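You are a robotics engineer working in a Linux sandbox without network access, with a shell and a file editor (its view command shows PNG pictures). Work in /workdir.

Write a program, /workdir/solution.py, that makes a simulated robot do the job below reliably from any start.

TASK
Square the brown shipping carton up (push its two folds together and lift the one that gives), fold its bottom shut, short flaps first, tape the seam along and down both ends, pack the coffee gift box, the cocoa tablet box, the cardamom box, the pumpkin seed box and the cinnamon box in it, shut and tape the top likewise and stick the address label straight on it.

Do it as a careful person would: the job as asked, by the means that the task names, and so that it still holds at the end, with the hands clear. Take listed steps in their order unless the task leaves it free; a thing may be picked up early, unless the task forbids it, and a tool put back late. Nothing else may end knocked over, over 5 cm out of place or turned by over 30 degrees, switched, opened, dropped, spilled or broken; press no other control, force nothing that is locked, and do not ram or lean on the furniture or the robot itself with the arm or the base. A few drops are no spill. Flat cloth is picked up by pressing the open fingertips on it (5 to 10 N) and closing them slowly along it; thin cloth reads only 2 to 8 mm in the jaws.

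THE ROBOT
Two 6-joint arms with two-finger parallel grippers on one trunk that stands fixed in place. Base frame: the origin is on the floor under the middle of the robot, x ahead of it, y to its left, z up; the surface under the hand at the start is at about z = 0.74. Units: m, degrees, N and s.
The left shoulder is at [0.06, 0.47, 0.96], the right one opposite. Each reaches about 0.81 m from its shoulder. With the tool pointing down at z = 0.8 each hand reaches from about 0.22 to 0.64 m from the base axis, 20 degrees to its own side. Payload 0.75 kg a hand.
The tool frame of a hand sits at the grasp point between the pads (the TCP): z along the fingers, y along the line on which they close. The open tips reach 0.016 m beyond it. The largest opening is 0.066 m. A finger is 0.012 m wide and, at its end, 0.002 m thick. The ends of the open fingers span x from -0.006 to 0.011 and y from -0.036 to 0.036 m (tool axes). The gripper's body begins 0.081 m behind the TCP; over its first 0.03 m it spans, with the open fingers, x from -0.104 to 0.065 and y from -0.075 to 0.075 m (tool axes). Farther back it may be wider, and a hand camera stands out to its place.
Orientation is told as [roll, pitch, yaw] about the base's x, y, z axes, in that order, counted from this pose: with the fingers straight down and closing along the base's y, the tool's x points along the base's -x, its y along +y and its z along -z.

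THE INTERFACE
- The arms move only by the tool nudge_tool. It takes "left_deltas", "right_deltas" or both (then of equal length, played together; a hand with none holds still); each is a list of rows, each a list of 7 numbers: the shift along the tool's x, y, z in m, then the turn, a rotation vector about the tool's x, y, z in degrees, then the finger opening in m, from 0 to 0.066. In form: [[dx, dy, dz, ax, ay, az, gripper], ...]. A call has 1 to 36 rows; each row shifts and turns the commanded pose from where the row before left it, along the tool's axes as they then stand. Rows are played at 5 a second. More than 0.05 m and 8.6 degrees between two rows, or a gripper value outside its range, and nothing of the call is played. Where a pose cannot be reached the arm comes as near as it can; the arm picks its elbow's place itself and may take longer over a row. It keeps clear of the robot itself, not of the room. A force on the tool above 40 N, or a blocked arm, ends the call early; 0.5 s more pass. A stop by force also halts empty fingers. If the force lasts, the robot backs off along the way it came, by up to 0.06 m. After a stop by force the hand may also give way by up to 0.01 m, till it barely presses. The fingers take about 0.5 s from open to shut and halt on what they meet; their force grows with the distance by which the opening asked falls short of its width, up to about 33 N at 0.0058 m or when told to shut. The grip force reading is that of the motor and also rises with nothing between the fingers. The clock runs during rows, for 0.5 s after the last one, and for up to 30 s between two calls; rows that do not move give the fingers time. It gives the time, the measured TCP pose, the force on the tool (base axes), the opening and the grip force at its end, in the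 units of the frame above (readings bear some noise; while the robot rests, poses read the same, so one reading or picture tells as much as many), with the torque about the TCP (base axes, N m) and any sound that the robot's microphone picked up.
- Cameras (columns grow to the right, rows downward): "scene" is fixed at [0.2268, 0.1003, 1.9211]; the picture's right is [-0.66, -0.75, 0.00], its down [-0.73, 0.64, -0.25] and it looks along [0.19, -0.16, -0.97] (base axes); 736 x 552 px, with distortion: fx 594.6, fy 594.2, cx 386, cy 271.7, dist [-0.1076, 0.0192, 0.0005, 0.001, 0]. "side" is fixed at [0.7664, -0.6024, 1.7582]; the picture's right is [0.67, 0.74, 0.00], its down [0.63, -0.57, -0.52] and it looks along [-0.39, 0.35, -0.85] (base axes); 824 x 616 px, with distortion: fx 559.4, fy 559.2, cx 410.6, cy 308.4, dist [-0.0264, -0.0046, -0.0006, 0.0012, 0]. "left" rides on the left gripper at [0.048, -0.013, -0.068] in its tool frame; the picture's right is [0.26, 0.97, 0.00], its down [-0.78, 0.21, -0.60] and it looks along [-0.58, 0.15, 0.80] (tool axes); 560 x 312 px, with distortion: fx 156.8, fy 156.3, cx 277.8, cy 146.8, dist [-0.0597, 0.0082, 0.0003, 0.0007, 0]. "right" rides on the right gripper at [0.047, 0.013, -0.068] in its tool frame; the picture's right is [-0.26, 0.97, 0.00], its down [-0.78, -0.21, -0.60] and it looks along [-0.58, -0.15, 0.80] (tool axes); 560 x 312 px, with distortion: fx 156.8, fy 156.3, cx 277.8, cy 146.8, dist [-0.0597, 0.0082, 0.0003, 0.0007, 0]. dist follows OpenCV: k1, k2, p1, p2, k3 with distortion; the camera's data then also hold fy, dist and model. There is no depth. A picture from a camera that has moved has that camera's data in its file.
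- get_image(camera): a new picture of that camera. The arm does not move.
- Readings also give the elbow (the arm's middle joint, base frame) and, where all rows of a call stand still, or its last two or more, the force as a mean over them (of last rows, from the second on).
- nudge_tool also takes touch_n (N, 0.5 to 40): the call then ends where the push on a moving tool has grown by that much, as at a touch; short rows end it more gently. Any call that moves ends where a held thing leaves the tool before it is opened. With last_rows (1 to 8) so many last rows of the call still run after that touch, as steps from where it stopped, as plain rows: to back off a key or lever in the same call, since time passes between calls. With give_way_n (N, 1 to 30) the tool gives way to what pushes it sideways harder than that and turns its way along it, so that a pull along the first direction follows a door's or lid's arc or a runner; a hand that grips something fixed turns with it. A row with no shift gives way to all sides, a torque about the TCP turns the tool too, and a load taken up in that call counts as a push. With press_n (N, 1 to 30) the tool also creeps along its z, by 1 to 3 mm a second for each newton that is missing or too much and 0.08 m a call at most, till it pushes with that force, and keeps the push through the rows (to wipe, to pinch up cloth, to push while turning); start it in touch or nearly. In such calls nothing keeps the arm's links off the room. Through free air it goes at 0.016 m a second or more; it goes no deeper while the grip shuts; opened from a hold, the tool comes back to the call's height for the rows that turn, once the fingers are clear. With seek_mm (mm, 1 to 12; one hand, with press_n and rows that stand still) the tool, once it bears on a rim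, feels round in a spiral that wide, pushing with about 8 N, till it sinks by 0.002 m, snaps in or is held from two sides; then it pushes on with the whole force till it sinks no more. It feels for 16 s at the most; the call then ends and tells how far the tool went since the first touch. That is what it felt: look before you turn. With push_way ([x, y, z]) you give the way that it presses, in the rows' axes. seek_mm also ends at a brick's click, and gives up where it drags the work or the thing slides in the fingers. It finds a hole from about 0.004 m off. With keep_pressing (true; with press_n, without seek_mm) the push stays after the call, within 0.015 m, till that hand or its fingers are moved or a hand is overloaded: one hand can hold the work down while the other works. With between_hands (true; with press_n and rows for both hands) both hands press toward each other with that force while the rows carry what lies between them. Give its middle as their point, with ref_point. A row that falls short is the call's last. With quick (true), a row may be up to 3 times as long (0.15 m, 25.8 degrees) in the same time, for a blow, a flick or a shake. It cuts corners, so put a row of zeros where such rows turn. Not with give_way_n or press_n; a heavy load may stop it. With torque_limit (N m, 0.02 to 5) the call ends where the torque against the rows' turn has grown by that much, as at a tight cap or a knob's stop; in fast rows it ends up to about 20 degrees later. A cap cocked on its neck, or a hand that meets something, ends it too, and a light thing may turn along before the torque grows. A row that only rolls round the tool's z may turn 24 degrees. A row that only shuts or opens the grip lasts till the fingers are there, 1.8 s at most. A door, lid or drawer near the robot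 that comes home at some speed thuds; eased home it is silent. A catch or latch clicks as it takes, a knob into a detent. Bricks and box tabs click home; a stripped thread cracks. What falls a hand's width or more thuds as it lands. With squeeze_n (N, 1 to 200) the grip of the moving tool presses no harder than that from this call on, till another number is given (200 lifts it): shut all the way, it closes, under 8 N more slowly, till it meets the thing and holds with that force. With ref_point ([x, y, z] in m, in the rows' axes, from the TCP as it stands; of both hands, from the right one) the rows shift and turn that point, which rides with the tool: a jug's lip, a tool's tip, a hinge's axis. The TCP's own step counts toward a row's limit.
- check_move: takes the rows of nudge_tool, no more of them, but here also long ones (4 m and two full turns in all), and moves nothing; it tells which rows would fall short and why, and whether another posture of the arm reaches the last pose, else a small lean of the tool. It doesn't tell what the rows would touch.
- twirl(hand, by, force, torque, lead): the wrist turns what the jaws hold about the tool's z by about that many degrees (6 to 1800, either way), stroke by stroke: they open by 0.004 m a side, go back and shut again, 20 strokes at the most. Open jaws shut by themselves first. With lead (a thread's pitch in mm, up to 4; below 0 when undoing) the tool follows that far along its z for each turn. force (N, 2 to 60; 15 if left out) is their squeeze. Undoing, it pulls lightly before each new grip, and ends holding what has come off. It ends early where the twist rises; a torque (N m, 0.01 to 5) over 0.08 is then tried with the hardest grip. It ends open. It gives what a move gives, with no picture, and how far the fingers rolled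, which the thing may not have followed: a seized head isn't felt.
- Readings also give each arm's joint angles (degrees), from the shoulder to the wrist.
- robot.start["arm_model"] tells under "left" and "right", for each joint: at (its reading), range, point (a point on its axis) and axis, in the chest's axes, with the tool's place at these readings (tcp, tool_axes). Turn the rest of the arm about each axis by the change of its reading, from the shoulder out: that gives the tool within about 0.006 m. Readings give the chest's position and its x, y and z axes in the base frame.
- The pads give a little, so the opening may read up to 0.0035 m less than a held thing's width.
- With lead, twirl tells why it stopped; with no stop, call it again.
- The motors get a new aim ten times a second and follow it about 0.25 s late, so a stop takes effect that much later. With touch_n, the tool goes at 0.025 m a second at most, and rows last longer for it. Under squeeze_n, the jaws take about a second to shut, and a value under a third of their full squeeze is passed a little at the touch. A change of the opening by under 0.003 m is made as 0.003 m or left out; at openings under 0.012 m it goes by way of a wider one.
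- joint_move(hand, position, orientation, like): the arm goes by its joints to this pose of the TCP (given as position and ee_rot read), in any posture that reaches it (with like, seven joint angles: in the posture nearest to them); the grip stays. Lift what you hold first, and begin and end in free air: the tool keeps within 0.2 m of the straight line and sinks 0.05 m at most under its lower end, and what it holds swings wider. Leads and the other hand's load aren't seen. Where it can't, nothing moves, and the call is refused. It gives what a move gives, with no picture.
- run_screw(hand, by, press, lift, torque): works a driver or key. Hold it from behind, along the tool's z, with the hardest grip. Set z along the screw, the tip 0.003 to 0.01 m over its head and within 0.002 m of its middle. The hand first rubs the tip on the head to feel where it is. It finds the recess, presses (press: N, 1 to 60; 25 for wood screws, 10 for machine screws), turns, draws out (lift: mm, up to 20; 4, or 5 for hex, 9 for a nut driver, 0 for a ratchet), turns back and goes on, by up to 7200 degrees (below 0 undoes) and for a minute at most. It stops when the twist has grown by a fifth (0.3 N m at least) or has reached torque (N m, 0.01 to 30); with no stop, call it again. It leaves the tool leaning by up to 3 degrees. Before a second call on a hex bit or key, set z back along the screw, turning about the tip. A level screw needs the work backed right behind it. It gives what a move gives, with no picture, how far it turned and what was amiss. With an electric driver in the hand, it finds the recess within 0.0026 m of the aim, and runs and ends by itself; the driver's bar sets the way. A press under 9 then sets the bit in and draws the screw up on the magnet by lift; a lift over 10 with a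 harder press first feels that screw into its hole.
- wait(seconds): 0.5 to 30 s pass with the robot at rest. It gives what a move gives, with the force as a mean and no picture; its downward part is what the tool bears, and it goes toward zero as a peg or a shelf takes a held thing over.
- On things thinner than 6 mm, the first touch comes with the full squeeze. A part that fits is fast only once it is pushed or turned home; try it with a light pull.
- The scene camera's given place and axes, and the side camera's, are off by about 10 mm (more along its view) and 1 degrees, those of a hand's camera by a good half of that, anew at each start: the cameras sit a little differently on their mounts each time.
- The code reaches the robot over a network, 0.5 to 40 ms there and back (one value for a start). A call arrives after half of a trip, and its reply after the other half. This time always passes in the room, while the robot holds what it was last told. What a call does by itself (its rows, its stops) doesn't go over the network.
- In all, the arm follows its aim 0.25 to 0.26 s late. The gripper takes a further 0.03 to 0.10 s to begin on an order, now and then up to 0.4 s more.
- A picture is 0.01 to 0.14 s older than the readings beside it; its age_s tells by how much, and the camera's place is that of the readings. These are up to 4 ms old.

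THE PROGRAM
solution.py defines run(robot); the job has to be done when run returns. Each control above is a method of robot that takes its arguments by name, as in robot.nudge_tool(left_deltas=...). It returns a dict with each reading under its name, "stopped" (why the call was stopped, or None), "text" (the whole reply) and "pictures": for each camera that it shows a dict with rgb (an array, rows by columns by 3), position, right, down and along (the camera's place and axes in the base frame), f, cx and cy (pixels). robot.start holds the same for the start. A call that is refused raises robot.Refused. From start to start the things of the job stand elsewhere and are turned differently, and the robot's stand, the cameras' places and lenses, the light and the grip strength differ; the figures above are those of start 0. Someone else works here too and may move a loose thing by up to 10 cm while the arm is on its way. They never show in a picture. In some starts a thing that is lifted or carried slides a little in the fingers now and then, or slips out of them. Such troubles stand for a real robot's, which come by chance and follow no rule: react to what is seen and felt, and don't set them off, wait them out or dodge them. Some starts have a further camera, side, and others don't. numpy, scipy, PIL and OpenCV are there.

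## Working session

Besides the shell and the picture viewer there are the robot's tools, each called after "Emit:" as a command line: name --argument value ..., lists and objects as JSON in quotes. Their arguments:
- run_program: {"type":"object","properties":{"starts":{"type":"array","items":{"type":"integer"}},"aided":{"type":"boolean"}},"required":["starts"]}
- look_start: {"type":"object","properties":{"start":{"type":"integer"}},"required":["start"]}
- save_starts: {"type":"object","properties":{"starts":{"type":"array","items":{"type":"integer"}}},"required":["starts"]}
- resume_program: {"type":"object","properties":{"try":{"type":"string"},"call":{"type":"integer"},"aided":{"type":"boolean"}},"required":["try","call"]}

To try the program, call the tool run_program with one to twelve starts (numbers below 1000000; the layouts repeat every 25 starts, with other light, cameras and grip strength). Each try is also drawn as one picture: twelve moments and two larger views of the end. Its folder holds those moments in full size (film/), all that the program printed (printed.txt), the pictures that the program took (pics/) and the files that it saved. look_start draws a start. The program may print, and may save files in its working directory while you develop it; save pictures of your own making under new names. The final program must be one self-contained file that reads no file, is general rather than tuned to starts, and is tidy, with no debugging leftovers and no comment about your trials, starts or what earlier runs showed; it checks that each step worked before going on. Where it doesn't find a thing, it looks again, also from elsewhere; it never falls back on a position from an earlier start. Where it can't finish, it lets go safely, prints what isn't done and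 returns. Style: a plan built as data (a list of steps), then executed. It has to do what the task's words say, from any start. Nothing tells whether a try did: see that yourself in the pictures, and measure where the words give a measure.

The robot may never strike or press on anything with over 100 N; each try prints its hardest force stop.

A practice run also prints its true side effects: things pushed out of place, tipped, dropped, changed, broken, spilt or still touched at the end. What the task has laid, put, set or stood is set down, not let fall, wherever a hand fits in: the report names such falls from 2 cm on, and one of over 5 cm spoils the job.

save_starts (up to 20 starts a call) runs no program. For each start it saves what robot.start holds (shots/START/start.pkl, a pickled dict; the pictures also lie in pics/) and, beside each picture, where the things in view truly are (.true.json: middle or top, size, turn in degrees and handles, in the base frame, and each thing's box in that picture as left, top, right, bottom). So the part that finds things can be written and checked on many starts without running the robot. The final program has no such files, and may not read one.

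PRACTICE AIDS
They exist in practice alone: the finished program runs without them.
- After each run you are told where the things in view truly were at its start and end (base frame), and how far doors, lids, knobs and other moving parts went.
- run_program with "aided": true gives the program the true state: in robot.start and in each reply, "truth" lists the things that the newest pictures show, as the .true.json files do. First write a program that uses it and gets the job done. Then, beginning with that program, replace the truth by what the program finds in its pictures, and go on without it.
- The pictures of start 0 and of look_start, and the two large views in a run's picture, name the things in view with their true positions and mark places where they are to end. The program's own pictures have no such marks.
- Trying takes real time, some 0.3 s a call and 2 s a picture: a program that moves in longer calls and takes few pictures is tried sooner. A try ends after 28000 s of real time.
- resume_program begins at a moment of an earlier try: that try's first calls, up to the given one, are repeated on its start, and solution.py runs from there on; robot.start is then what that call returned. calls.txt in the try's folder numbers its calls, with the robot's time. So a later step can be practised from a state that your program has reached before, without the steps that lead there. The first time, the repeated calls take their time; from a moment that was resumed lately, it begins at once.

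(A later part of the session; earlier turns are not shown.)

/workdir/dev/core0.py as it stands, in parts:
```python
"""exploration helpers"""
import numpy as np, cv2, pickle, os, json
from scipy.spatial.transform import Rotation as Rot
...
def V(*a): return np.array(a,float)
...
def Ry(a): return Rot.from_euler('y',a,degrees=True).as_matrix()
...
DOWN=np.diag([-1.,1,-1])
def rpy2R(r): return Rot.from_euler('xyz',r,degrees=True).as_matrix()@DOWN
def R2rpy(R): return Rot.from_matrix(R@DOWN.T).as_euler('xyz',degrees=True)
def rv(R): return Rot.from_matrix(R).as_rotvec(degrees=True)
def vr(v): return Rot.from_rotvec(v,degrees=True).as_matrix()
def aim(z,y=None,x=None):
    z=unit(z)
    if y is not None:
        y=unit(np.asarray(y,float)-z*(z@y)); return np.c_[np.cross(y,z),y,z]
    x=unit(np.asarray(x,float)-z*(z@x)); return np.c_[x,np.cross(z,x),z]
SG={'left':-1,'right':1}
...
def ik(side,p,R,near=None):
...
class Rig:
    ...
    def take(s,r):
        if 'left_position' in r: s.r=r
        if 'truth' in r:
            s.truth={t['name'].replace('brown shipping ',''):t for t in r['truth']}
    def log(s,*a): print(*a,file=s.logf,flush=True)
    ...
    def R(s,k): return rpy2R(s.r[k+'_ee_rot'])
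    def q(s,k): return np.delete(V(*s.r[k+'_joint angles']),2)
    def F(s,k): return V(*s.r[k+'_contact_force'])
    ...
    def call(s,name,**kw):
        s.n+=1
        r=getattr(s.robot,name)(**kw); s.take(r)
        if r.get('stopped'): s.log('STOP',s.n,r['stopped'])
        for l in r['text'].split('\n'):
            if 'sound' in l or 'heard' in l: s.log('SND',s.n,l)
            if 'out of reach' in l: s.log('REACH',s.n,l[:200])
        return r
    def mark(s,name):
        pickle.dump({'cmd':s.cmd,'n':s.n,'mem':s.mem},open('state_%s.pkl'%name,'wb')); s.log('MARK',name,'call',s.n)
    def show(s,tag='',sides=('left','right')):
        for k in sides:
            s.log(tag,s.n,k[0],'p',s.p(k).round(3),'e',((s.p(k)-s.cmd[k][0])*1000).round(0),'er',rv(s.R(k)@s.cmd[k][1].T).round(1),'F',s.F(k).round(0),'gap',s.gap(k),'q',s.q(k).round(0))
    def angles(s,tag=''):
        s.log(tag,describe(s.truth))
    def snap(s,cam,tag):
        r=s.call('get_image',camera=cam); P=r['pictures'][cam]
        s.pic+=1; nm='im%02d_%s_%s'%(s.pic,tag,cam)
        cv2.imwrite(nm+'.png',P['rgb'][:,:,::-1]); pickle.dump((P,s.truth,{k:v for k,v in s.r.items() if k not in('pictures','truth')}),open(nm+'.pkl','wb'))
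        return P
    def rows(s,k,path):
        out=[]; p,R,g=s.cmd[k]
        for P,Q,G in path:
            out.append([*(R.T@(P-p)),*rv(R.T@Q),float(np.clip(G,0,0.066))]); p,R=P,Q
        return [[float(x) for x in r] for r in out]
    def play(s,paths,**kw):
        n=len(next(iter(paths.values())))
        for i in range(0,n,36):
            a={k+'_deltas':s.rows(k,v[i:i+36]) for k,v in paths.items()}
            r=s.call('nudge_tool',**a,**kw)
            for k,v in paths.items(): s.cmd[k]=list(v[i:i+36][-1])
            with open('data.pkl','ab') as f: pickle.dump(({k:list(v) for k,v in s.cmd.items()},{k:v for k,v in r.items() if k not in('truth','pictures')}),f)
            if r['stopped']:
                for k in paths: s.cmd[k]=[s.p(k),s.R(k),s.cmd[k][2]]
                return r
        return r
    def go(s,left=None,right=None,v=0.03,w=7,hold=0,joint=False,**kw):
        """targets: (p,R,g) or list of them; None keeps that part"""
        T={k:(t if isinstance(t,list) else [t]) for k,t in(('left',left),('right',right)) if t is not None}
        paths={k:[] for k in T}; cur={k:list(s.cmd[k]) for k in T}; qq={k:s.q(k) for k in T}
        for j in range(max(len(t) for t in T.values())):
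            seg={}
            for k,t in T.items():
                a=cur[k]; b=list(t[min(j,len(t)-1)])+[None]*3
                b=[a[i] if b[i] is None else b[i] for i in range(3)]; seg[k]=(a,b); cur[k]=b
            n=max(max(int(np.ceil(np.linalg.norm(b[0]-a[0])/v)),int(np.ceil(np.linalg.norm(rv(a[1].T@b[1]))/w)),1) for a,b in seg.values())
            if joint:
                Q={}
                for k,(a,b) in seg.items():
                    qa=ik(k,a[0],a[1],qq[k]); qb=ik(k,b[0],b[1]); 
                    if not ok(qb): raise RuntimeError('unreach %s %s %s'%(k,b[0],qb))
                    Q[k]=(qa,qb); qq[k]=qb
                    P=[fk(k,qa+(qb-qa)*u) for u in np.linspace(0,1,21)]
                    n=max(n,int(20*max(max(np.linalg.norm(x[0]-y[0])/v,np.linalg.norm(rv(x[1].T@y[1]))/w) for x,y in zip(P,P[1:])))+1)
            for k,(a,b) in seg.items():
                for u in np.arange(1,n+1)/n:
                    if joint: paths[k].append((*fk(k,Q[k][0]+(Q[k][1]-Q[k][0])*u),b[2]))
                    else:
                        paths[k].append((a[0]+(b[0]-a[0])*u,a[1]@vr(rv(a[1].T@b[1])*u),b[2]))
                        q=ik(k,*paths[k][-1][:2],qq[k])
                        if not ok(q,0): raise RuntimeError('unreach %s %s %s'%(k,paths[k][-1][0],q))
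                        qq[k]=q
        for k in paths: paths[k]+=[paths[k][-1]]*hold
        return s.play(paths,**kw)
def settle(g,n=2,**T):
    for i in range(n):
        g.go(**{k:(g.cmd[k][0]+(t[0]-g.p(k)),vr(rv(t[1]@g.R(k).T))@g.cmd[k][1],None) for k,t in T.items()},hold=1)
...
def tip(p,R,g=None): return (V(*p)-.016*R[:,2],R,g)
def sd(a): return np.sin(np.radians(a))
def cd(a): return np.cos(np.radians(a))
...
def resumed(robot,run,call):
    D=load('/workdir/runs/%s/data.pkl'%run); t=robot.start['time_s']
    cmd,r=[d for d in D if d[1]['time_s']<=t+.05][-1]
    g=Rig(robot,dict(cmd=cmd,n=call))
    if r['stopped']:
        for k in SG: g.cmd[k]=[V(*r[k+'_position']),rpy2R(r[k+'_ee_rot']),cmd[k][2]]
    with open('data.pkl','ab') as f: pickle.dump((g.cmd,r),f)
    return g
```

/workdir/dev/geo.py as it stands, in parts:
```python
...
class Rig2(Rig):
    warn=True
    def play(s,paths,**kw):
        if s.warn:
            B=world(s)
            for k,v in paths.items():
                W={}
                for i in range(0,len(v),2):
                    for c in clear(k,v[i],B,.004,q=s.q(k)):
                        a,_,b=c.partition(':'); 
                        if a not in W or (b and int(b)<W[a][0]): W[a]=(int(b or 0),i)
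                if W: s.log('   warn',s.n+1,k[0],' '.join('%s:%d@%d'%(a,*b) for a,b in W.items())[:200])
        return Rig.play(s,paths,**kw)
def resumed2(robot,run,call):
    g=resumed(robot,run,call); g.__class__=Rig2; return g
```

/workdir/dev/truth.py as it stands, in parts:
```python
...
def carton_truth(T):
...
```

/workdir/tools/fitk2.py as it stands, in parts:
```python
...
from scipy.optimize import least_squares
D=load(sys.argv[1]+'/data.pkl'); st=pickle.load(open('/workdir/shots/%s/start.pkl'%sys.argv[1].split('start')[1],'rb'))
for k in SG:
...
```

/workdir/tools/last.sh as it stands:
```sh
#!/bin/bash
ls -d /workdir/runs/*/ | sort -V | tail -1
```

```bash
cd /workdir; cat > solution.py <<'EOF'
import sys; sys.path.insert(0,'/workdir/dev')
from sqx import *
from geo import *
def run(robot):
    g=resumed2(robot,'026_start0',30); g.snap('side','a'); g.angles('s')
    C=carton_truth(g.truth); R,t,th=C['R'],C['t'],C['th']
    G0=V(-.136+.035,-.085,.0033+.17*sd(th)); E=V(.136,0,0)
    def P(b,pitch,gap,back=0,d=V(0,0,0)):
        z=V(cd(pitch),0,-sd(pitch)); Q=aim(z,x=[0,FL,0])
        return (t+R@(E+Ry(b)@(G0-E)-back*z)+d,R@Q,gap)
    FL=1
    for FL in (1,-1): g.log(FL,[ik('right',*P(b,p,0)[:2],V(0,0,0,0,90,0)).round(0) for b,p in((0,45),(45,45))])
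    FL=-1
    g.go(left=(V(.35,.25,1.05),DOWN,.066),joint=True)
    g.go(right=P(0,45,.066,.06,V(0,0,.06)),joint=True)
    T=P(0,45,.066,.06); g.go(right=T,hold=1); settle(g,2,right=T); g.show()
    off=g.cmd['right'][0]-T[0]
    g.go(right=P(0,45,.066,0,off),v=.01,hold=1); g.angles('in'); g.show(); g.snap('right','in')
    for b,gap in((10,.05),(20,.04),(30,.025),(40,0)):
        g.go(right=P(b,45,gap,0,off),v=.012,hold=1); g.angles('b%d'%b)
    g.go(right=(None,None),hold=3); g.show(); g.snap('side','b')
    for b in (55,70,80,90):
        g.go(right=P(b,b,0,0,off+V(-.22*(b-40)/50,.08*(b-40)/50,.02)),v=.015,w=4,hold=1); g.angles('b%d'%b)
    g.snap('side','c'); g.show(); g.mark('hang')
    g.go(right=(g.cmd['right'][0]+V(0,0,-.03),None),v=.005,hold=1); g.angles('down'); g.show(); g.mark('down')
EOF
```

```text
(no output)
```

Emit:
resume_program --try "026_start0" --call 30 --aided true

```text
start 0: the program ran to its end; ended at 77 s after 20 calls; force stops 0; side effects: enc carton back bottom is still touched; picture: runs/029_start0/film.png
truly, at the start (base frame, m): coffee gift box middle [0.403, 0.417, 0.76], turned -174.0 degrees; brown shipping carton inside top [0.425, -0.035, 0.828], turned -90.0 degrees; cocoa tablet box middle [0.345, 0.258, 0.758], turned -48.0 degrees; cardamom box middle [0.481, 0.371, 0.755], turned 174.0 degrees; pumpkin seed box middle [0.378, -0.599, 0.756], turned -132.0 degrees; cinnamon box middle [0.569, -0.592, 0.754], turned 11.0 degrees; address label middle [0.58, 0.21, 0.815], turned -90.0 degrees; brown shipping carton back bottom flap middle [0.376, -0.205, 0.752], turned to 0.0 degrees (shut 90.0, open 0.0); brown shipping carton left bottom flap middle [0.38, 0.0, 0.749], turned to 0.0 degrees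 (shut 90.0, open 0.0); brown shipping carton right bottom flap middle [0.38, -0.24, 0.745], turned to -0.0 degrees (shut 90.0, open 0.0); brown shipping carton back wall middle [0.47, -0.205, 0.752], turned to 178.0 degrees (shut 90.0, open 0.0); brown shipping carton right wall middle [0.47, -0.24, 0.745], turned to 2.0 degrees (shut 90.0, open 0.0); brown shipping carton front bottom flap middle [0.376, -0.035, 0.742], turned to 0.0 degrees (shut 90.0, open 0.0); brown shipping carton left wall middle [0.47, 0.0, 0.749], turned to 2.0 degrees (shut 90.0, open 0.0); brown shipping carton back top flap middle [0.564, -0.205, 0.752], turned to 0.0 degrees (shut 90.0, open 0.0); brown shipping carton right top flap middle [0.56, -0.24, 0.745], turned to -0.0 degrees (shut 90.0, open 0.0)
truly, at the end (base frame, m): brown shipping carton middle [0.377, -0.037, 0.877], turned -96.0 degrees; coffee gift box middle [0.403, 0.417, 0.76], turned -174.0 degrees; brown shipping carton inside top [0.464, -0.046, 0.921], turned -96.0 degrees; cocoa tablet box middle [0.345, 0.258, 0.758], turned -48.0 degrees; cardamom box middle [0.481, 0.371, 0.755], turned 174.0 degrees; pumpkin seed box middle [0.378, -0.599, 0.756], turned -132.0 degrees; cinnamon box middle [0.569, -0.592, 0.754], turned 11.0 degrees; address label middle [0.58, 0.21, 0.815], turned -90.0 degrees; brown shipping carton back bottom flap middle [0.461, -0.188, 0.97], turned to 0.5 degrees (shut 90.0, open 0.0); brown shipping carton right bottom flap middle [0.406, -0.233, 0.967], turned to 0.2 degrees (shut 90.0, open 0.0); brown shipping carton back wall middle [0.46, -0.188, 0.876], turned to 146.4 degrees (shut 90.0, open 0.0); brown shipping carton front bottom flap middle [0.378, -0.037, 0.971], turned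 to 0.4 degrees (shut 90.0, open 0.0); brown shipping carton left bottom flap middle [0.434, 0.007, 0.967], turned to 0.0 degrees (shut 90.0, open 0.0); brown shipping carton right wall middle [0.405, -0.233, 0.877], turned to 33.6 degrees (shut 90.0, open 0.0); brown shipping carton left wall middle [0.433, 0.008, 0.877], turned to 33.6 degrees (shut 90.0, open 0.0); brown shipping carton back top flap middle [0.459, -0.188, 0.783], turned to 0.9 degrees (shut 90.0, open 0.0)
truly, parts that move: brown shipping carton back bottom flap turns from 90 (shut) to 0 (open) degrees: 0 at the start, -4.3 to 0.5 on the way, 0.5 at the end; brown shipping carton left bottom flap turns from 90 (shut) to 0 (open) degrees: 0 at the start, 0 to 0 on the way, 0 at the end; brown shipping carton right bottom flap turns from 90 (shut) to 0 (open) degrees: -0 at the start, -0 to 0.2 on the way, 0.2 at the end; brown shipping carton back wall turns from 90 (shut) to 0 (open) degrees: 178 at the start, 89.3 to 178 on the way, 146.4 at the end; brown shipping carton right wall turns from 90 (shut) to 0 (open) degrees: 2 at the start, 2 to 90.7 on the way, 33.6 at the end; brown shipping carton front bottom flap turns from 90 (shut) to 0 (open) degrees: 0 at the start, 0 to 0.4 on the way, 0.4 at the end; brown shipping carton left wall turns from 90 (shut) to 0 (open) degrees: 2 at the start, 2 to 90.7 on the way, 33.6 at the end; brown shipping carton back top flap turns from 90 (shut) to 0 (open) degrees: 0 at the start, 0 to 0.9 on the way, 0.9 at the end
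```

```bash
cd /workdir; cat $(tools/last.sh)/log.txt | cut -c1-200
```

```text
s th=26.4 c=[ 0.471 -0.185  0.781] top=[ 1.   -0.06  0.  ] long=[ 0.06  1.   -0.  ] lb=0 rb=0 lt=-0
1 [array([  60.,   23.,  124.,  -79.,   40., -139.]), array([ 44.,  15., 100., -50.,  43., 169.])]
-1 [array([ 60.,  23., 124., -79.,  40.,  41.]), array([ 44.,  15., 100., -50.,  43., -11.])]
 36 l p [0.351 0.247 1.045] e [ 1. -3. -5.] er [-0.1  0.7  0.1] F [ 8. -5.  3.] gap 0.0661 q [37.  2. 91.  0. 88. 37.]
 36 r p [ 0.326 -0.186  0.863] e [3. 4. 7.] er [ 0.9 -0.6  0.1] F [-0.  3.  3.] gap 0.0661 q [ 67.  14. 127. -69.  45.  34.]
in th=26.4 c=[ 0.471 -0.185  0.781] top=[ 1.   -0.06 -0.  ] long=[ 0.06  1.   -0.  ] bb=0 fb=0 lb=0 rb=0 bt=0
 37 l p [0.351 0.248 1.045] e [ 1. -2. -5.] er [-0.1  0.7  0.1] F [ 7. -6.  2.] gap 0.0661 q [37.  2. 91.  0. 88. 37.]
 37 r p [ 0.367 -0.194  0.817] e [ 1. -2.  3.] er [-0.  -0.2 -0.2] F [-5. -7.  4.] gap 0.0661 q [ 60.  23. 125. -81.  40.  43.]
   warn 39 r finger-bb:0@0
b10 th=32.7 c=[ 0.479 -0.185  0.793] top=[ 1.   -0.02 -0.04] long=[0.02 1.   0.  ] bb=-0 fb=0 lb=0 rb=0 bt=0
   warn 40 r finger-bb:3@0
b20 th=33.9 c=[ 0.499 -0.187  0.811] top=[ 0.99 -0.01 -0.17] long=[0.01 1.   0.  ] bb=-1 fb=0 lb=0 rb=0 bt=0
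b30 th=33.2 c=[ 0.521 -0.189  0.828] top=[ 0.95 -0.02 -0.32] long=[ 0.02  1.   -0.  ] bb=-2 fb=0 lb=0 rb=0 bt=0
b40 th=18.1 c=[ 0.534 -0.181  0.849] top=[ 0.76 -0.05 -0.65] long=[0.08 1.   0.02] bb=-4
   warn 43 r finger-bb:2@0
 43 l p [0.35  0.248 1.046] e [ 1. -2. -4.] er [-0.1  0.7  0.1] F [ 5. -3.  0.] gap 0.0661 q [37.  2. 91.  0. 88. 37.]
 43 r p [ 0.47  -0.2    0.944] e [-2. -1. -4.] er [-0.4  0.7  0.2] F [-5. -5. -4.] gap 0.0024 q [ 46.  14. 106. -54.  41.  -5.]
   warn 45 r finger-bb:1@0
b55 th=31.6 c=[ 0.497 -0.167  0.874] top=[ 0.63 -0.05 -0.77] long=[0.09 1.   0.01] bb=-4 fb=0 lb=0 rb=0 bt=-0
   warn 46 r finger-bb:3@0
b70 th=35.1 c=[ 0.458 -0.145  0.885] top=[ 0.4  -0.03 -0.91] long=[0.1  1.   0.01] bb=-4 fb=0 lb=0 rb=0 bt=-0
   warn 47 r finger-bb:-1@0
b80 th=35.1 c=[ 0.437 -0.131  0.885] top=[ 0.24 -0.02 -0.97] long=[0.1  0.99 0.01] bb=-4 fb=0 lb=0 rb=0 bt=-0
   warn 48 r finger-bb:-2@0
b90 th=36.0 c=[ 0.415 -0.115  0.881] top=[ 0.07 -0.01 -1.  ] long=[ 0.11  0.99 -0.  ] bb=-4 fb=0 lb=0 rb=0 bt=-0
 49 l p [0.35  0.248 1.046] e [ 0. -2. -4.] er [-0.1  0.6  0.1] F [ 4. -2. -1.] gap 0.0661 q [37.  1. 91.  0. 88. 37.]
 49 r p [ 0.461 -0.131  0.991] e [-0. -1. -1.] er [-0.1 -0.1 -0.3] F [-15. -12.  -8.] gap 0.0024 q [ 40.  36.  49.  -0.  95. -46.]
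MARK hang call 49
   warn 50 r finger-bb:-2@0
down th=33.6 c=[ 0.419 -0.113  0.877] top=[-0.01  0.   -1.  ] long=[ 0.1   0.99 -0.  ] bb=0 fb=0 lb=0 rb=0 bt=1
 50 l p [0.35  0.248 1.046] e [ 0. -2. -4.] er [-0.1  0.6  0.1] F [ 4. -4. -0.] gap 0.0661 q [37.  1. 91.  0. 88. 37.]
 50 r p [ 0.465 -0.131  0.983] e [ 4. -0. 21.] er [ 1.3 -1.9 -0.2] F [11.  7. 22.] gap 0.0024 q [ 40.  35.  53.  -0.  90. -46.]
MARK down call 50
```

```bash
cd /workdir; cat >> dev/sqx.py <<'EOF'
def corners(C,h=0):
    R,t,th=C['R'],C['t'],C['th']; d=V(0,-cd(th),sd(th)); A=V(h,-.12,.0015); B=V(h,.12,.0015)
    return dict(A=t+R@A,B=t+R@B,C=t+R@(A+.17*d),D=t+R@(B+.17*d))
def hd(a): return V(cd(a),sd(a),0)
def yawof(v): return np.degrees(np.arctan2(v[1],v[0]))
def lean(yaw,pitch,across=True,flip=1):
    """tool pointing toward yaw, pitch below level; across: fingers side by side"""
    z=hd(yaw)*cd(pitch)-V(0,0,sd(pitch))
    return aim(z,y=flip*hd(yaw+90)) if across else aim(z,y=flip*(hd(yaw)*sd(pitch)+V(0,0,cd(pitch))))
def diag(th): return np.sqrt(.24**2+.17**2+2*.24*.17*cd(th))
EOF
cat > solution.py <<'EOF'
import sys; sys.path.insert(0,'/workdir/dev')
from sqx import *
from geo import *
def run(robot):
    g=resumed2(robot,'029_start0',49); g.snap('side','a'); g.angles('s')
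    p=g.cmd['right'][0]+V(.02,.05,0)
    g.go(right=(p,None),hold=1); g.go(right=(p+V(0,0,-.014),None),v=.004,hold=1); g.show(); g.angles('down')
    g.go(right=(None,None,.03),hold=2); g.go(right=(p+V(0,0,.06),None)); g.angles('free'); g.mark('stand')
    for top in (90,120,150):
        C=carton_truth(g.truth); K=corners(C); u=K['B']-K['C']; u[2]=0; a=yawof(u); c=V(*C['c'][:2],.89); op=.03
        def cup(th,back=0,up=0):
            r=diag(th)/2-op/2/np.tan(np.radians(th/2))+back+.004
            return dict(left=tip(c+r*hd(a)+V(0,0,up),lean(a+180,50),op),right=tip(c-r*hd(a)+V(0,0,up),lean(a,50),op))
        th=C['th']; pen=op/2/np.tan(np.radians(th/2))
        g.go(**cup(th,pen+.02,.14 if top==90 else 0),joint=True); T=cup(th,pen+.015); g.go(**T,hold=1); settle(g,1,**T); g.show()
        for t in list(np.arange(th,top-10,20))+[top]:
            g.go(**cup(t,-.004),v=.008,hold=1); g.angles('  t%d'%t)
        g.show(); g.snap('side','top%d'%top); g.mark('top%d'%top)
        g.go(**cup(30,.05),v=.008,hold=2); g.angles('rel')
EOF
```

```text
(no output)
```

Emit:
resume_program --try "029_start0" --call 49 --aided true

```text
start 0: the program crashed; ended at 75 s after 1 calls; force stops 0; side effects: enc carton back bottom is still touched; picture: runs/030_start0/film.png
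truly, at the start (base frame, m): coffee gift box middle [0.403, 0.417, 0.76], turned -174.0 degrees; brown shipping carton inside top [0.425, -0.035, 0.828], turned -90.0 degrees; cocoa tablet box middle [0.345, 0.258, 0.758], turned -48.0 degrees; cardamom box middle [0.481, 0.371, 0.755], turned 174.0 degrees; pumpkin seed box middle [0.378, -0.599, 0.756], turned -132.0 degrees; cinnamon box middle [0.569, -0.592, 0.754], turned 11.0 degrees; address label middle [0.58, 0.21, 0.815], turned -90.0 degrees; brown shipping carton back bottom flap middle [0.376, -0.205, 0.752], turned to 0.0 degrees (shut 90.0, open 0.0); brown shipping carton left bottom flap middle [0.38, 0.0, 0.749], turned to 0.0 degrees (shut 90.0, open 0.0); brown shipping carton right bottom flap middle [0.38, -0.24, 0.745], turned to -0.0 degrees (shut 90.0, open 0.0); brown shipping carton back wall middle [0.47, -0.205, 0.752], turned to 178.0 degrees (shut 90.0, open 0.0); brown shipping carton right wall middle [0.47, -0.24, 0.745], turned to 2.0 degrees (shut 90.0, open 0.0); brown shipping carton front bottom flap middle [0.376, -0.035, 0.742], turned to 0.0 degrees (shut 90.0, open 0.0); brown shipping carton left wall middle [0.47, 0.0, 0.749], turned to 2.0 degrees (shut 90.0, open 0.0); brown shipping carton back top flap middle [0.564, -0.205, 0.752], turned to 0.0 degrees (shut 90.0, open 0.0); brown shipping carton right top flap middle [0.56, -0.24, 0.745], turned to -0.0 degrees (shut 90.0, open 0.0)
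truly, at the end (base frame, m): brown shipping carton middle [0.371, -0.041, 0.878], turned -96.0 degrees; coffee gift box middle [0.403, 0.417, 0.76], turned -174.0 degrees; brown shipping carton inside top [0.454, -0.05, 0.928], turned -96.0 degrees; cocoa tablet box middle [0.345, 0.258, 0.758], turned -48.0 degrees; cardamom box middle [0.481, 0.371, 0.755], turned 174.0 degrees; pumpkin seed box middle [0.378, -0.599, 0.756], turned -132.0 degrees; cinnamon box middle [0.569, -0.592, 0.754], turned 11.0 degrees; address label middle [0.58, 0.21, 0.815], turned -90.0 degrees; brown shipping carton back bottom flap middle [0.456, -0.189, 0.978], turned to -4.1 degrees (shut 90.0, open 0.0); brown shipping carton back wall middle [0.459, -0.189, 0.885], turned to 144.0 degrees (shut 90.0, open 0.0); brown shipping carton right bottom flap middle [0.395, -0.235, 0.971], turned to 0.2 degrees (shut 90.0, open 0.0); brown shipping carton front bottom flap middle [0.365, -0.041, 0.971], turned to 0.4 degrees (shut 90.0, open 0.0); brown shipping carton left bottom flap middle [0.423, 0.006, 0.971], turned to 0.0 degrees (shut 90.0, open 0.0); brown shipping carton right wall middle [0.401, -0.236, 0.881], turned to 36.0 degrees (shut 90.0, open 0.0); brown shipping carton left wall middle [0.429, 0.005, 0.881], turned to 36.0 degrees (shut 90.0, open 0.0); brown shipping carton back top flap middle [0.465, -0.19, 0.791], turned to -0.0 degrees (shut 90.0, open 0.0)
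truly, parts that move: brown shipping carton back bottom flap turns from 90 (shut) to 0 (open) degrees: 0 at the start, -4.3 to 0 on the way, -4.1 at the end; brown shipping carton left bottom flap turns from 90 (shut) to 0 (open) degrees: 0 at the start, 0 to 0 on the way, 0 at the end; brown shipping carton right bottom flap turns from 90 (shut) to 0 (open) degrees: -0 at the start, -0 to 0.2 on the way, 0.2 at the end; brown shipping carton back wall turns from 90 (shut) to 0 (open) degrees: 178 at the start, 144 to 178 on the way, 144 at the end; brown shipping carton right wall turns from 90 (shut) to 0 (open) degrees: 2 at the start, 2 to 36 on the way, 36 at the end; brown shipping carton front bottom flap turns from 90 (shut) to 0 (open) degrees: 0 at the start, 0 to 0.4 on the way, 0.4 at the end; brown shipping carton left wall turns from 90 (shut) to 0 (open) degrees: 2 at the start, 2 to 36 on the way, 36 at the end; brown shipping carton back top flap turns from 90 (shut) to 0 (open) degrees: 0 at the start, 0 to 0 on the way, -0 at the end
Traceback (most recent call last):
  File "solution.py", line 7, in run
    g.go(right=(p,None),hold=1); g.go(right=(p+V(0,0,-.014),None),v=.004,hold=1); g.show(); g.angles('down')
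    ~~~~^^^^^^^^^^^^^^^^^^^^^^^
  File "/workdir/dev/core0.py", line 119, in go
    if not ok(q,0): raise RuntimeError('unreach %s %s %s'%(k,paths[k][-1][0],q))
                    ^^^^^^^^^^^^^^^^^^^^^^^^^^^^^^^^^^^^^^^^^^^^^^^^^^^^^^^^^^^^
RuntimeError: unreach right [ 0.4813 -0.0806  0.992 ] None
```

```bash
cd /workdir; cat $(tools/last.sh)/log.txt | cut -c1-200
```

```text
s th=36.0 c=[ 0.415 -0.115  0.881] top=[ 0.07 -0.01 -1.  ] long=[ 0.11  0.99 -0.  ] bb=-4 fb=0 lb=0 rb=0 bt=-0
```

```bash
cd /workdir; python3 - <<'EOF'
s=open('dev/core0.py').read()
s=s.replace("pickle.dump(({k:list(v) for k,v in s.cmd.items()},{k:v for k,v in r.items() if k not in('truth','pictures')}),f)","pickle.dump(({k:list(v) for k,v in s.cmd.items()},{'n':s.n,**{k:v for k,v in r.items() if k not in('pictures',)}}),f)")
s=s.replace("""    D=load('/workdir/runs/%s/data.pkl'%run); t=robot.start['time_s']
""","""    D=load('/workdir/runs/%s/data.pkl'%run)
    if hasattr(robot,'dry'): robot.dry(run,call,D)
    t=robot.start['time_s']
""")
open('dev/core0.py','w').write(s)
EOF
cat > tools/dry.py <<'EOF'
"""kinematic dry run of solution.py (world frozen): catches reach errors"""
import sys,os,runpy,pickle,glob,shutil; sys.path.insert(0,'/workdir/dev')
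from core0 import *
class Mock:
    class Refused(Exception): pass
    def __init__(s): s.load(pickle.load(open('/workdir/shots/%s/start.pkl'%(sys.argv[1] if len(sys.argv)>1 else 0),'rb'))); s.start['truth']=json.load(open('/workdir/shots/%s/pics/000_side.true.json'%(sys.argv[1] if len(sys.argv)>1 else 0)))['things']
    def load(s,r,cmd=None):
        s.start=s.r=dict(r); s.c={k:[V(*r[k+'_position']),rpy2R(r[k+'_ee_rot'])] if cmd is None else list(cmd[k][:2]) for k in SG}
    def dry(s,run,call,D):
        c=[d for d in D if d[1].get('n',0)<=call and 'truth' in d[1]]
        if c: s.load(c[-1][1],c[-1][0])
        else:
            P,T,r=pickle.load(open(os.environ['IM'],'rb')); r['truth']=list(T.values()); s.load(r,[d for d in D if d[1]['time_s']<=r['time_s']+.05][-1][0])
    def out(s,**k):
        r=dict(s.r,stopped=None,text='',**k)
        for k in SG:
            q=ik(k,*s.c[k],np.delete(V(*s.r[k+'_joint angles']),2))
            r[k+'_position']=list(s.c[k][0]); r[k+'_ee_rot']=list(R2rpy(s.c[k][1]))
            if q is not None: r[k+'_joint angles']=list(np.insert(q,2,0))
        s.r=r; return r
    def nudge_tool(s,**kw):
        for k in SG:
            for d in kw.get(k+'_deltas',[]):
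                assert np.linalg.norm(d[:3])<=.05 and np.linalg.norm(d[3:6])<=8.6,d
                p,R=s.c[k]; s.c[k]=[p+R@V(*d[:3]),R@vr(d[3:6])]; s.out()
        return s.out()
    def joint_move(s,hand,position,orientation,like=None):
        s.c[hand]=[V(*position),rpy2R(orientation)]
        if like is not None: s.r[hand+'_joint angles']=like
        return s.out()
    def get_image(s,camera): return s.out(pictures={camera:{'rgb':np.zeros((4,4,3),np.uint8)}})
    def wait(s,seconds): return s.out()
shutil.rmtree('/workdir/tmp/dry',ignore_errors=True); os.makedirs('/workdir/tmp/dry'); os.chdir('/workdir/tmp/dry')
try: runpy.run_path('/workdir/solution.py')['run'](Mock()); print('dry ok')
except Exception as e:
    import traceback; print([ (f.lineno,f.name) for f in traceback.extract_tb(e.__traceback__)[1:]],repr(e))
os.system("grep -E 'warn|DRY' log.txt | cut -c1-160 | head -%s"%os.environ.get('N',12))
EOF
sed -i 's/p=g.cmd\[.right.\]\[0\]+V(.02,.05,0)/p=g.cmd["right"][0]+V(.0,.02,0)/' solution.py
IM=/workdir/runs/030_start0/im01_a_side.pkl python3 tools/dry.py
```

```text
   warn 51 r finger-bb:-2@0
   warn 52 r finger-bb:-2@0
[(8, 'run'), (119, 'go')] RuntimeError('unreach right [ 0.4613 -0.1106  1.052 ] None')
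```

```bash
cd /workdir; sed -i 's/g.go(right=(p+V(0,0,.06),None))/g.go(right=(p+V(-.008,-.08,.045),None))/' solution.py
IM=/workdir/runs/030_start0/im01_a_side.pkl python3 tools/dry.py
```

```text
   warn 51 r finger-bb:-2@0
   warn 52 r finger-bb:-2@0
   warn 58 l finger-f:-1@8 finger-fb:0@8 d405-fb:-2@8 d405-lb:1@8 finger-l:1@8 finger-lb:1@8 rail-fb:0@8 rail-lb:-1@8 motor-fb:3@8 motor-lb:-2@8
   warn 58 r finger-r:0@8 finger-rb:-2@8 d405-bb:-2@8 d405-rb:-2@8 rail-bb:1@8 rail-rb:1@8 motor-bb:1@8 motor-rb:2@8
   warn 59 l finger-f:1@0 finger-fb:1@0 finger-l:2@0 finger-lb:3@0 rail-fb:2@0 rail-lb:1@0 motor-fb:2@0 motor-lb:0@0 d405-fb:-1@0 d405-lb:2@0
   warn 59 r finger-r:-1@0 finger-rb:-2@0 motor-bb:2@0 motor-rb:4@0 d405-bb:-1@0 d405-rb:0@0
   warn 60 l finger-f:-2@2 finger-fb:-2@2 finger-l:-1@2 finger-lb:0@2 rail-fb:0@0 rail-lb:-2@2 motor-fb:2@0 motor-lb:-2@0 d405-fb:-2@0 d405-lb:0@2
   warn 60 r finger-r:-1@2 finger-rb:-2@0 rail-bb:1@0 rail-rb:1@0 motor-bb:1@2 motor-rb:2@0 d405-bb:-2@0 d405-rb:-2@0
   warn 61 l finger-f:-1@0 finger-fb:-2@0 finger-l:-1@0 finger-lb:-2@0 rail-fb:0@0 rail-lb:-2@0 motor-fb:-1@2 motor-lb:-1@0 d405-fb:-1@0 d405-lb:-2@2
   warn 61 r finger-b:1@2 finger-r:-2@2 finger-rb:-2@2 rail-bb:1@0 rail-rb:-1@2 motor-bb:1@2 motor-rb:-2@2 d405-bb:-2@0 d405-rb:-1@0 finger-bb:3@2
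   warn 63 l finger-f:-1@0 finger-fb:-2@0 finger-l:-1@0 finger-lb:-1@0 rail-fb:0@0 rail-lb:-2@0 motor-fb:1@0 motor-lb:-1@0 d405-fb:-2@0 d405-lb:-1@0
   warn 63 r finger-b:3@0 finger-r:-1@0 finger-rb:-2@0 rail-bb:1@0 rail-rb:-1@0 motor-bb:2@0 motor-rb:1@0 d405-bb:-2@0 d405-rb:-2@0
dry ok
```

Emit:
resume_program --try "029_start0" --call 49 --aided true

```text
start 0: the program crashed; ended at 75 s after 0 calls; force stops 0; side effects: enc carton back bottom is still touched; picture: runs/031_start0/film.png
truly, at the start (base frame, m): coffee gift box middle [0.403, 0.417, 0.76], turned -174.0 degrees; brown shipping carton inside top [0.425, -0.035, 0.828], turned -90.0 degrees; cocoa tablet box middle [0.345, 0.258, 0.758], turned -48.0 degrees; cardamom box middle [0.481, 0.371, 0.755], turned 174.0 degrees; pumpkin seed box middle [0.378, -0.599, 0.756], turned -132.0 degrees; cinnamon box middle [0.569, -0.592, 0.754], turned 11.0 degrees; address label middle [0.58, 0.21, 0.815], turned -90.0 degrees; brown shipping carton back bottom flap middle [0.376, -0.205, 0.752], turned to 0.0 degrees (shut 90.0, open 0.0); brown shipping carton left bottom flap middle [0.38, 0.0, 0.749], turned to 0.0 degrees (shut 90.0, open 0.0); brown shipping carton right bottom flap middle [0.38, -0.24, 0.745], turned to -0.0 degrees (shut 90.0, open 0.0); brown shipping carton back wall middle [0.47, -0.205, 0.752], turned to 178.0 degrees (shut 90.0, open 0.0); brown shipping carton right wall middle [0.47, -0.24, 0.745], turned to 2.0 degrees (shut 90.0, open 0.0); brown shipping carton front bottom flap middle [0.376, -0.035, 0.742], turned to 0.0 degrees (shut 90.0, open 0.0); brown shipping carton left wall middle [0.47, 0.0, 0.749], turned to 2.0 degrees (shut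 90.0, open 0.0); brown shipping carton back top flap middle [0.564, -0.205, 0.752], turned to 0.0 degrees (shut 90.0, open 0.0); brown shipping carton right top flap middle [0.56, -0.24, 0.745], turned to -0.0 degrees (shut 90.0, open 0.0)
truly, at the end (base frame, m): brown shipping carton middle [0.371, -0.041, 0.878], turned -96.0 degrees; coffee gift box middle [0.403, 0.417, 0.76], turned -174.0 degrees; brown shipping carton inside top [0.454, -0.05, 0.928], turned -96.0 degrees; cocoa tablet box middle [0.345, 0.258, 0.758], turned -48.0 degrees; cardamom box middle [0.481, 0.371, 0.755], turned 174.0 degrees; pumpkin seed box middle [0.378, -0.599, 0.756], turned -132.0 degrees; cinnamon box middle [0.569, -0.592, 0.754], turned 11.0 degrees; address label middle [0.58, 0.21, 0.815], turned -90.0 degrees; brown shipping carton back bottom flap middle [0.456, -0.189, 0.978], turned to -4.1 degrees (shut 90.0, open 0.0); brown shipping carton back wall middle [0.459, -0.189, 0.885], turned to 144.0 degrees (shut 90.0, open 0.0); brown shipping carton right bottom flap middle [0.395, -0.235, 0.971], turned to 0.2 degrees (shut 90.0, open 0.0); brown shipping carton front bottom flap middle [0.365, -0.041, 0.971], turned to 0.4 degrees (shut 90.0, open 0.0); brown shipping carton left bottom flap middle [0.423, 0.006, 0.971], turned to 0.0 degrees (shut 90.0, open 0.0); brown shipping carton right wall middle [0.401, -0.236, 0.881], turned to 36.0 degrees (shut 90.0, open 0.0); brown shipping carton left wall middle [0.429, 0.005, 0.881], turned to 36.0 degrees (shut 90.0, open 0.0); brown shipping carton back top flap middle [0.465, -0.19, 0.791], turned to -0.0 degrees (shut 90.0, open 0.0)
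truly, parts that move: brown shipping carton back bottom flap turns from 90 (shut) to 0 (open) degrees: 0 at the start, -4.1 to 0 on the way, -4.1 at the end; brown shipping carton left bottom flap turns from 90 (shut) to 0 (open) degrees: 0 at the start, 0 to 0 on the way, 0 at the end; brown shipping carton right bottom flap turns from 90 (shut) to 0 (open) degrees: -0 at the start, -0 to 0.2 on the way, 0.2 at the end; brown shipping carton back wall turns from 90 (shut) to 0 (open) degrees: 178 at the start, 144 to 178 on the way, 144 at the end; brown shipping carton right wall turns from 90 (shut) to 0 (open) degrees: 2 at the start, 2 to 36 on the way, 36 at the end; brown shipping carton front bottom flap turns from 90 (shut) to 0 (open) degrees: 0 at the start, 0 to 0.4 on the way, 0.4 at the end; brown shipping carton left wall turns from 90 (shut) to 0 (open) degrees: 2 at the start, 2 to 36 on the way, 36 at the end; brown shipping carton back top flap turns from 90 (shut) to 0 (open) degrees: 0 at the start, 0 to 0 on the way, -0 at the end
Traceback (most recent call last):
  File "solution.py", line 5, in run
    g=resumed2(robot,'029_start0',49); g.snap('side','a'); g.angles('s')
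  File "/workdir/dev/geo.py", line 72, in resumed2
    g=resumed(robot,run,call); g.__class__=Rig2; return g
  File "/workdir/dev/core0.py", line 152, in resumed
    if hasattr(robot,'dry'): robot.dry(run,call,D)
                             ~~~~~~~~~^^^^^^^^^^^^
TypeError: Robot.__getattr__.<locals>.call() takes 0 positional arguments but 3 were given
```

```bash
cd /workdir; cat $(tools/last.sh)/log.txt | grep -v warn | cut -c1-150
```

```text
cat: /workdir/runs/031_start0//log.txt: No such file or directory
```

```bash
cd /workdir; sed -i "s/if hasattr(robot,'dry')/if type(robot).__name__=='Mock'/" dev/core0.py
```

```text
(no output)
```

Emit:
resume_program --try "029_start0" --call 49 --aided true

```text
start 0: the program ran to its end; ended at 123 s after 32 calls; force stops 0; side effects: none; picture: runs/032_start0/film.png
truly, at the start (base frame, m): coffee gift box middle [0.403, 0.417, 0.76], turned -174.0 degrees; brown shipping carton inside top [0.425, -0.035, 0.828], turned -90.0 degrees; cocoa tablet box middle [0.345, 0.258, 0.758], turned -48.0 degrees; cardamom box middle [0.481, 0.371, 0.755], turned 174.0 degrees; pumpkin seed box middle [0.378, -0.599, 0.756], turned -132.0 degrees; cinnamon box middle [0.569, -0.592, 0.754], turned 11.0 degrees; address label middle [0.58, 0.21, 0.815], turned -90.0 degrees; brown shipping carton back bottom flap middle [0.376, -0.205, 0.752], turned to 0.0 degrees (shut 90.0, open 0.0); brown shipping carton left bottom flap middle [0.38, 0.0, 0.749], turned to 0.0 degrees (shut 90.0, open 0.0); brown shipping carton right bottom flap middle [0.38, -0.24, 0.745], turned to -0.0 degrees (shut 90.0, open 0.0); brown shipping carton back wall middle [0.47, -0.205, 0.752], turned to 178.0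 degrees (shut 90.0, open 0.0); brown shipping carton right wall middle [0.47, -0.24, 0.745], turned to 2.0 degrees (shut 90.0, open 0.0); brown shipping carton front bottom flap middle [0.376, -0.035, 0.742], turned to 0.0 degrees (shut 90.0, open 0.0); brown shipping carton left wall middle [0.47, 0.0, 0.749], turned to 2.0 degrees (shut 90.0, open 0.0); brown shipping carton back top flap middle [0.564, -0.205, 0.752], turned to 0.0 degrees (shut 90.0, open 0.0); brown shipping carton right top flap middle [0.56, -0.24, 0.745], turned to -0.0 degrees (shut 90.0, open 0.0)
truly, at the end (base frame, m): brown shipping carton middle [0.305, -0.05, 0.876], turned -158.0 degrees; coffee gift box middle [0.403, 0.417, 0.76], turned -174.0 degrees; brown shipping carton inside top [0.338, -0.13, 0.921], turned -158.0 degrees; cocoa tablet box middle [0.345, 0.258, 0.758], turned -48.0 degrees; cardamom box middle [0.481, 0.371, 0.755], turned 174.0 degrees; pumpkin seed box middle [0.378, -0.599, 0.756], turned -132.0 degrees; cinnamon box middle [0.569, -0.592, 0.754], turned 11.0 degrees; address label middle [0.58, 0.21, 0.815], turned -90.0 degrees; brown shipping carton back wall middle [0.389, -0.202, 0.876], turned to 83.5 degrees (shut 90.0, open 0.0); brown shipping carton back bottom flap middle [0.389, -0.202, 0.97], turned to -0.5 degrees (shut 90.0, open 0.0); brown shipping carton back top flap middle [0.389, -0.202, 0.783], turned to 0.3 degrees (shut 90.0, open 0.0); red tape gun middle [0.479, -0.428, 0.769], turned 5.0 degrees; brown shipping carton front bottom flap middle [0.306, -0.05, 0.97], turned to 0.4 degrees (shut 90.0, open 0.0); brown shipping carton left wall middle [0.46, -0.079, 0.876], turned to 96.5 degrees (shut 90.0, open 0.0); brown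 shipping carton front top flap middle [0.306, -0.05, 0.783], turned to 0.6 degrees (shut 90.0, open 0.0); brown shipping carton left bottom flap middle [0.46, -0.079, 0.966], turned to 0.0 degrees (shut 90.0, open 0.0)
truly, parts that move: brown shipping carton back bottom flap turns from 90 (shut) to 0 (open) degrees: 0 at the start, -4.1 to 0 on the way, -0.5 at the end; brown shipping carton left bottom flap turns from 90 (shut) to 0 (open) degrees: 0 at the start, 0 to 0 on the way, 0 at the end; brown shipping carton right bottom flap turns from 90 (shut) to 0 (open) degrees: -0 at the start, -0.7 to 0.2 on the way, -0.6 at the end; brown shipping carton back wall turns from 90 (shut) to 0 (open) degrees: 178 at the start, 45 to 178 on the way, 83.5 at the end; brown shipping carton right wall turns from 90 (shut) to 0 (open) degrees: 2 at the start, 2 to 132.6 on the way, 132.6 at the end; brown shipping carton front bottom flap turns from 90 (shut) to 0 (open) degrees: 0 at the start, 0 to 0.4 on the way, 0.4 at the end; brown shipping carton left wall turns from 90 (shut) to 0 (open) degrees: 2 at the start, 2 to 135 on the way, 96.5 at the end; brown shipping carton back top flap turns from 90 (shut) to 0 (open) degrees: 0 at the start, 0 to 0.3 on the way, 0.3 at the end
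```

```bash
cd /workdir; cat $(tools/last.sh)/log.txt | grep -v warn | cut -c1-150
```

```text
s th=36.0 c=[ 0.415 -0.115  0.881] top=[ 0.07 -0.01 -1.  ] long=[ 0.11  0.99 -0.  ] bb=-4 fb=0 lb=0 rb=0 bt=-0
 52 l p [0.35  0.249 1.046] e [ 0. -1. -4.] er [-0.1  0.6  0.1] F [ 4. -3. -1.] gap 0.0661 q [37.  1. 91.  0. 88. 37.]
 52 r p [ 0.464 -0.111  0.983] e [ 3. -1.  5.] er [ 0.2 -0.4 -0.3] F [14. 11. 16.] gap 0.0024 q [ 42.  41.  43.  -0.  96. -45.]
down th=34.0 c=[ 0.417 -0.093  0.876] top=[ 0. -0. -1.] long=[ 0.11  0.99 -0.  ] bb=-0 fb=0 lb=0 rb=0 bt=-0
free th=34.0 c=[ 0.417 -0.093  0.876] top=[ 0. -0. -1.] long=[ 0.11  0.99 -0.  ] bb=-0 fb=0 lb=0 rb=0 bt=-0 rt=1
MARK stand call 54
 57 l p [0.386 0.13  0.902] e [ 2. -2.  8.] er [-0.8 -0.5 -0.4] F [1. 0. 3.] gap 0.0301 q [ 34.  15. 112.  54.  37. -88.]
 57 r p [ 0.447 -0.316  0.902] e [ 3. -0.  7.] er [ 0.7 -0.7 -0.1] F [ 1. -1.  4.] gap 0.0304 q [   4.   20.  104.   44.   67. -116.]
  t34 th=84.1 c=[ 0.427 -0.098  0.878] top=[-0.02  0.01 -1.  ] long=[ 0.47  0.88 -0.  ] bb=-0 fb=0 lb=0 rb=-1 rt=1
STOP 59 stopped in row 2 (right hand): the held thing left the tool; the commanded pose is now the measured one
  t54 th=81.7 c=[ 0.427 -0.1    0.877] top=[-0.01  0.   -1.  ] long=[ 0.45  0.89 -0.  ] bb=-0 fb=0 lb=0 rb=-1 rt=1
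  t74 th=87.3 c=[ 0.426 -0.098  0.878] top=[-0.01  0.01 -1.  ] long=[0.48 0.88 0.  ] bb=-0 fb=0 lb=0 rb=-1 rt=1
  t90 th=98.6 c=[ 0.425 -0.097  0.878] top=[-0.01  0.01 -1.  ] long=[0.55 0.84 0.01] bb=-0 fb=0 lb=0 rb=-1 rt=1
 61 l p [0.399 0.051 0.904] e [0. 3. 2.] er [0.1 0.  0.1] F [-7.  9.  0.] gap 0.0301 q [ 42.  24.  97.  45.  36. -72.]
 61 r p [ 0.435 -0.239  0.902] e [-1. -5. -0.] er [-0.4 -0.1  0.1] F [-8. -4. -0.] gap 0.0297 q [  15.   20.  104.   47.   60. -108.]
MARK top90 call 62
rel th=62.6 c=[ 0.427 -0.101  0.876] top=[-0.  0. -1.] long=[0.33 0.94 0.  ] bb=-0 lb=0 rb=-1 lt=-1 rt=1
 66 l p [0.405 0.104 0.902] e [-2.  2.  4.] er [ 0.  -0.2  0.3] F [-7.  6.  2.] gap 0.0301 q [ 36.  20. 104.  50.  39. -84.]
 66 r p [ 0.448 -0.304  0.901] e [ 1. -2. -2.] er [0.1 0.2 0. ] F [ 6. -1. -1.] gap 0.0294 q [   5.   20.  105.   45.   65. -114.]
  t62 th=70.5 c=[ 0.424 -0.101  0.876] top=[-0. -0. -1.] long=[ 0.36  0.93 -0.  ] bb=-0 fb=0 lb=0 rb=-1 rt=1
STOP 68 stopped in row 3 (right hand): the held thing left the tool; the commanded pose is now the measured one
  t82 th=87.8 c=[ 0.425 -0.101  0.876] top=[ 0. -0. -1.] long=[ 0.46  0.89 -0.  ] bb=-0 fb=0 lb=0 rb=-1 rt=1
  t102 th=107.6 c=[ 0.426 -0.1    0.876] top=[ 0. -0. -1.] long=[ 0.53  0.85 -0.  ] bb=-0 lb=0 rb=-1 lt=-1 rt=1
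  t120 th=126.8 c=[ 0.425 -0.101  0.876] top=[-0.  0. -1.] long=[ 0.6  0.8 -0. ] bb=-0 lb=0 rb=-1 lt=-1 rt=1
 70 l p [0.417 0.011 0.906] e [2. 4. 4.] er [-0.1 -0.3  0.5] F [-9. 10.  0.] gap 0.0294 q [ 44.  31.  84.  40.  39. -66.]
 70 r p [ 0.436 -0.212  0.904] e [-2. -4.  2.] er [-0.3 -0.1  0.3] F [-9. -6.  1.] gap 0.0294 q [  18.   20.  103.   48.   58. -104.]
MARK top120 call 71
rel th=85.7 c=[ 0.424 -0.099  0.876] top=[-0.  0. -1.] long=[0.41 0.91 0.  ] bb=-0 lb=0 rb=-1 lt=-1 rt=1
 75 l p [0.393 0.079 0.897] e [ -2.   3. -15.] er [1.2 1.3 0. ] F [ 0.  1. -5.] gap 0.0294 q [ 40.  21. 104.  48.  33. -76.]
 75 r p [ 0.454 -0.278  0.902] e [-4.  0.  2.] er [ 0.  -0.2 -0. ] F [-11.  -2.   1.] gap 0.0294 q [   9.   22.  100.   44.   66. -113.]
  t85 th=93.1 c=[ 0.423 -0.1    0.876] top=[ 0.  0. -1.] long=[0.42 0.91 0.  ] fb=0 lb=0 rb=-1 lt=-1 rt=1
  t105 th=112.1 c=[ 0.423 -0.1    0.876] top=[-0.  0. -1.] long=[0.48 0.88 0.  ] bb=-0 lb=0 rb=-1 lt=-1 rt=1
  t125 th=132.6 c=[ 0.424 -0.101  0.876] top=[ 0. -0. -1.] long=[0.59 0.81 0.  ] fb=0 lb=0 rb=-1 lt=-1 rt=1
  t150 th=135.0 c=[ 0.373 -0.11   0.876] top=[ 0.  0. -1.] long=[0.99 0.16 0.  ] bb=-0 fb=0 lb=0 bt=0 ft=1 lt=-1
 79 l p [ 0.415 -0.026  0.903] e [2. 6. 0.] er [ 0.4 -0.6 -0. ] F [-10.  16.   0.] gap 0.0294 q [ 48.  35.  78.  34.  37. -54.]
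 79 r p [ 0.438 -0.176  0.902] e [ 2. -9. -0.] er [-0.7 -0.3 -0.2] F [ -9. -10.   1.] gap 0.0294 q [  23.   24.   97.   46.   58. -102.]
MARK top150 call 80
rel th=96.5 c=[ 0.347 -0.126  0.876] top=[-0.  0. -1.] long=[ 0.92  0.38 -0.  ] bb=-0 fb=0 lb=0 bt=0 ft=1
```

```bash
cd /workdir; python3 - <<'EOF'
s=open('dev/core0.py').read()
old=s[s.index("    def play(s,paths,**kw):"):s.index("    def go(s,")]
new='''    def play(s,paths,**kw):
        n=len(next(iter(paths.values()))); i=0
        while i<n:
            a={k+'_deltas':s.rows(k,v[i:i+36]) for k,v in paths.items()}
            r=s.call('nudge_tool',**a,**kw)
            for k,v in paths.items(): s.cmd[k]=list(v[i:i+36][-1])
            j=i+36
            if r['stopped']:
                m=re.search(r'row (\\d+)',r['stopped']); j=i+(int(m.group(1)) if m else 36)
                for k in paths: s.cmd[k]=[s.p(k),s.R(k),paths[k][min(j,n)-1][2]]
            with open('data.pkl','ab') as f: pickle.dump(({k:list(v) for k,v in s.cmd.items()},{'n':s.n,**{k:v for k,v in r.items() if k not in('pictures',)}}),f)
            if r['stopped']:
                if 'left the tool' not in r['stopped']: return r
                j=max(j-1,i+1) if n>1 else j
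                mid={k:((s.cmd[k][0]+v[min(j,n-1)][0])/2,s.cmd[k][1]@vr(rv(s.cmd[k][1].T@v[min(j,n-1)][1])/2),v[min(j,n-1)][2]) for k,v in paths.items()}
                paths={k:[mid[k]]+v[min(j,n-1):] for k,v in paths.items()}; n=len(next(iter(paths.values()))); j=0
            i=j
        return r
'''
s=s.replace(old,new).replace("import numpy as np, cv2, pickle, os, json","import numpy as np, cv2, pickle, os, json, re")
open('dev/core0.py','w').write(s)
EOF
cat > dev/fold.py <<'EOF'
from sqx import *
from geo import *
Z=V(0,0,1)
def standing(g):
    C=carton_truth(g.truth); return V(*C['c'][:2],0),yawof(C['R'][:,1]),C['th']
def shortpinch(c,psi,th,side,z,gap,tilt,s=0,flip=1):
    """pinch of a short flap of the carton standing on its top flaps; tilt: wrist toward the front wall"""
    d=hd(psi-180+th); p=c+(.12 if side=='left' else -.12)*hd(psi)+s*d+z*Z
    return (p,aim(-Z*cd(tilt)+d*sd(tilt),x=flip*d),gap)
def flaptip(c,out,half,zh,a,r,off=0,along=0):
    """point on a flap whose wall faces yaw out"""
    n=hd(out); return c+half*n+zh*Z+r*(Z*cd(a)-n*sd(a))+(off+.002)*(n*cd(a)+Z*sd(a))+along*hd(out+90)
EOF
cat > solution.py <<'EOF'
import sys; sys.path.insert(0,'/workdir/dev')
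from fold import *
def run(robot):
    g=resumed2(robot,'032_start0',54); g.snap('side','a'); g.angles('s')
    c,psi,th=standing(g)
    def both(c,psi,th,z,gap,back=0):
        T=dict(left=shortpinch(c,psi,th,'left',z,gap,14,.01,1),right=shortpinch(c,psi,th,'right',z,gap,25,-.01,1))
        return T
    T=both(c,psi,th,1.04,.04)
    T['left']=(T['left'][0]+.04*hd(psi+th),T['left'][1],.04)
    g.log('DRY',[ik(k,*t[:2]) for k,t in T.items()])
    g.go(**T,joint=True,hold=1); g.snap('left','pre'); g.snap('right','pre'); g.snap('side','pre')
    T=both(c,psi,th,.985,.04); g.go(**T,v=.01,hold=1); g.show()
    g.go(**both(c,psi,th,.985,0),hold=3); g.angles('pinch'); g.show()
    c1=V(.42,-.06,0)
    for u,p,t in((.2,90,60),(.4,95,90),(.6,100,115),(.8,103,132),(.9,120,110),(1,140,90)):
        g.go(**both(c+(c1-c)*u,p,t,1.0,0),v=.012,w=5,hold=1); g.angles('  t%d'%t)
    g.show()
    g.go(**both(c1,140,90,.98,0),v=.005,hold=1); g.go(**both(c1,140,90,.98,.03),hold=2); g.angles('rel'); g.show(); g.mark('square'); g.snap('side','sq')
EOF
IM=/workdir/runs/032_start0/im01_a_side.pkl; python3 tools/dry.py
```

```text
DRY [array([ 48.2712,  30.9658,  49.9439,   3.3853,  85.5031, 166.053 ]), array([ 48.6515,  18.9828,  71.6241, -23.4884,  98.1571, -70.5665])]
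   warn 60 l finger-fb:0@6
   warn 61 l finger-lb:-2@0
   warn 61 r finger-rb:-2@0
[(17, 'run'), (126, 'go')] RuntimeError('unreach left [0.4326 0.0203 0.9893] [ 50.1034  39.544   44.7335   0.7348  81.7418 176.9763]')
```

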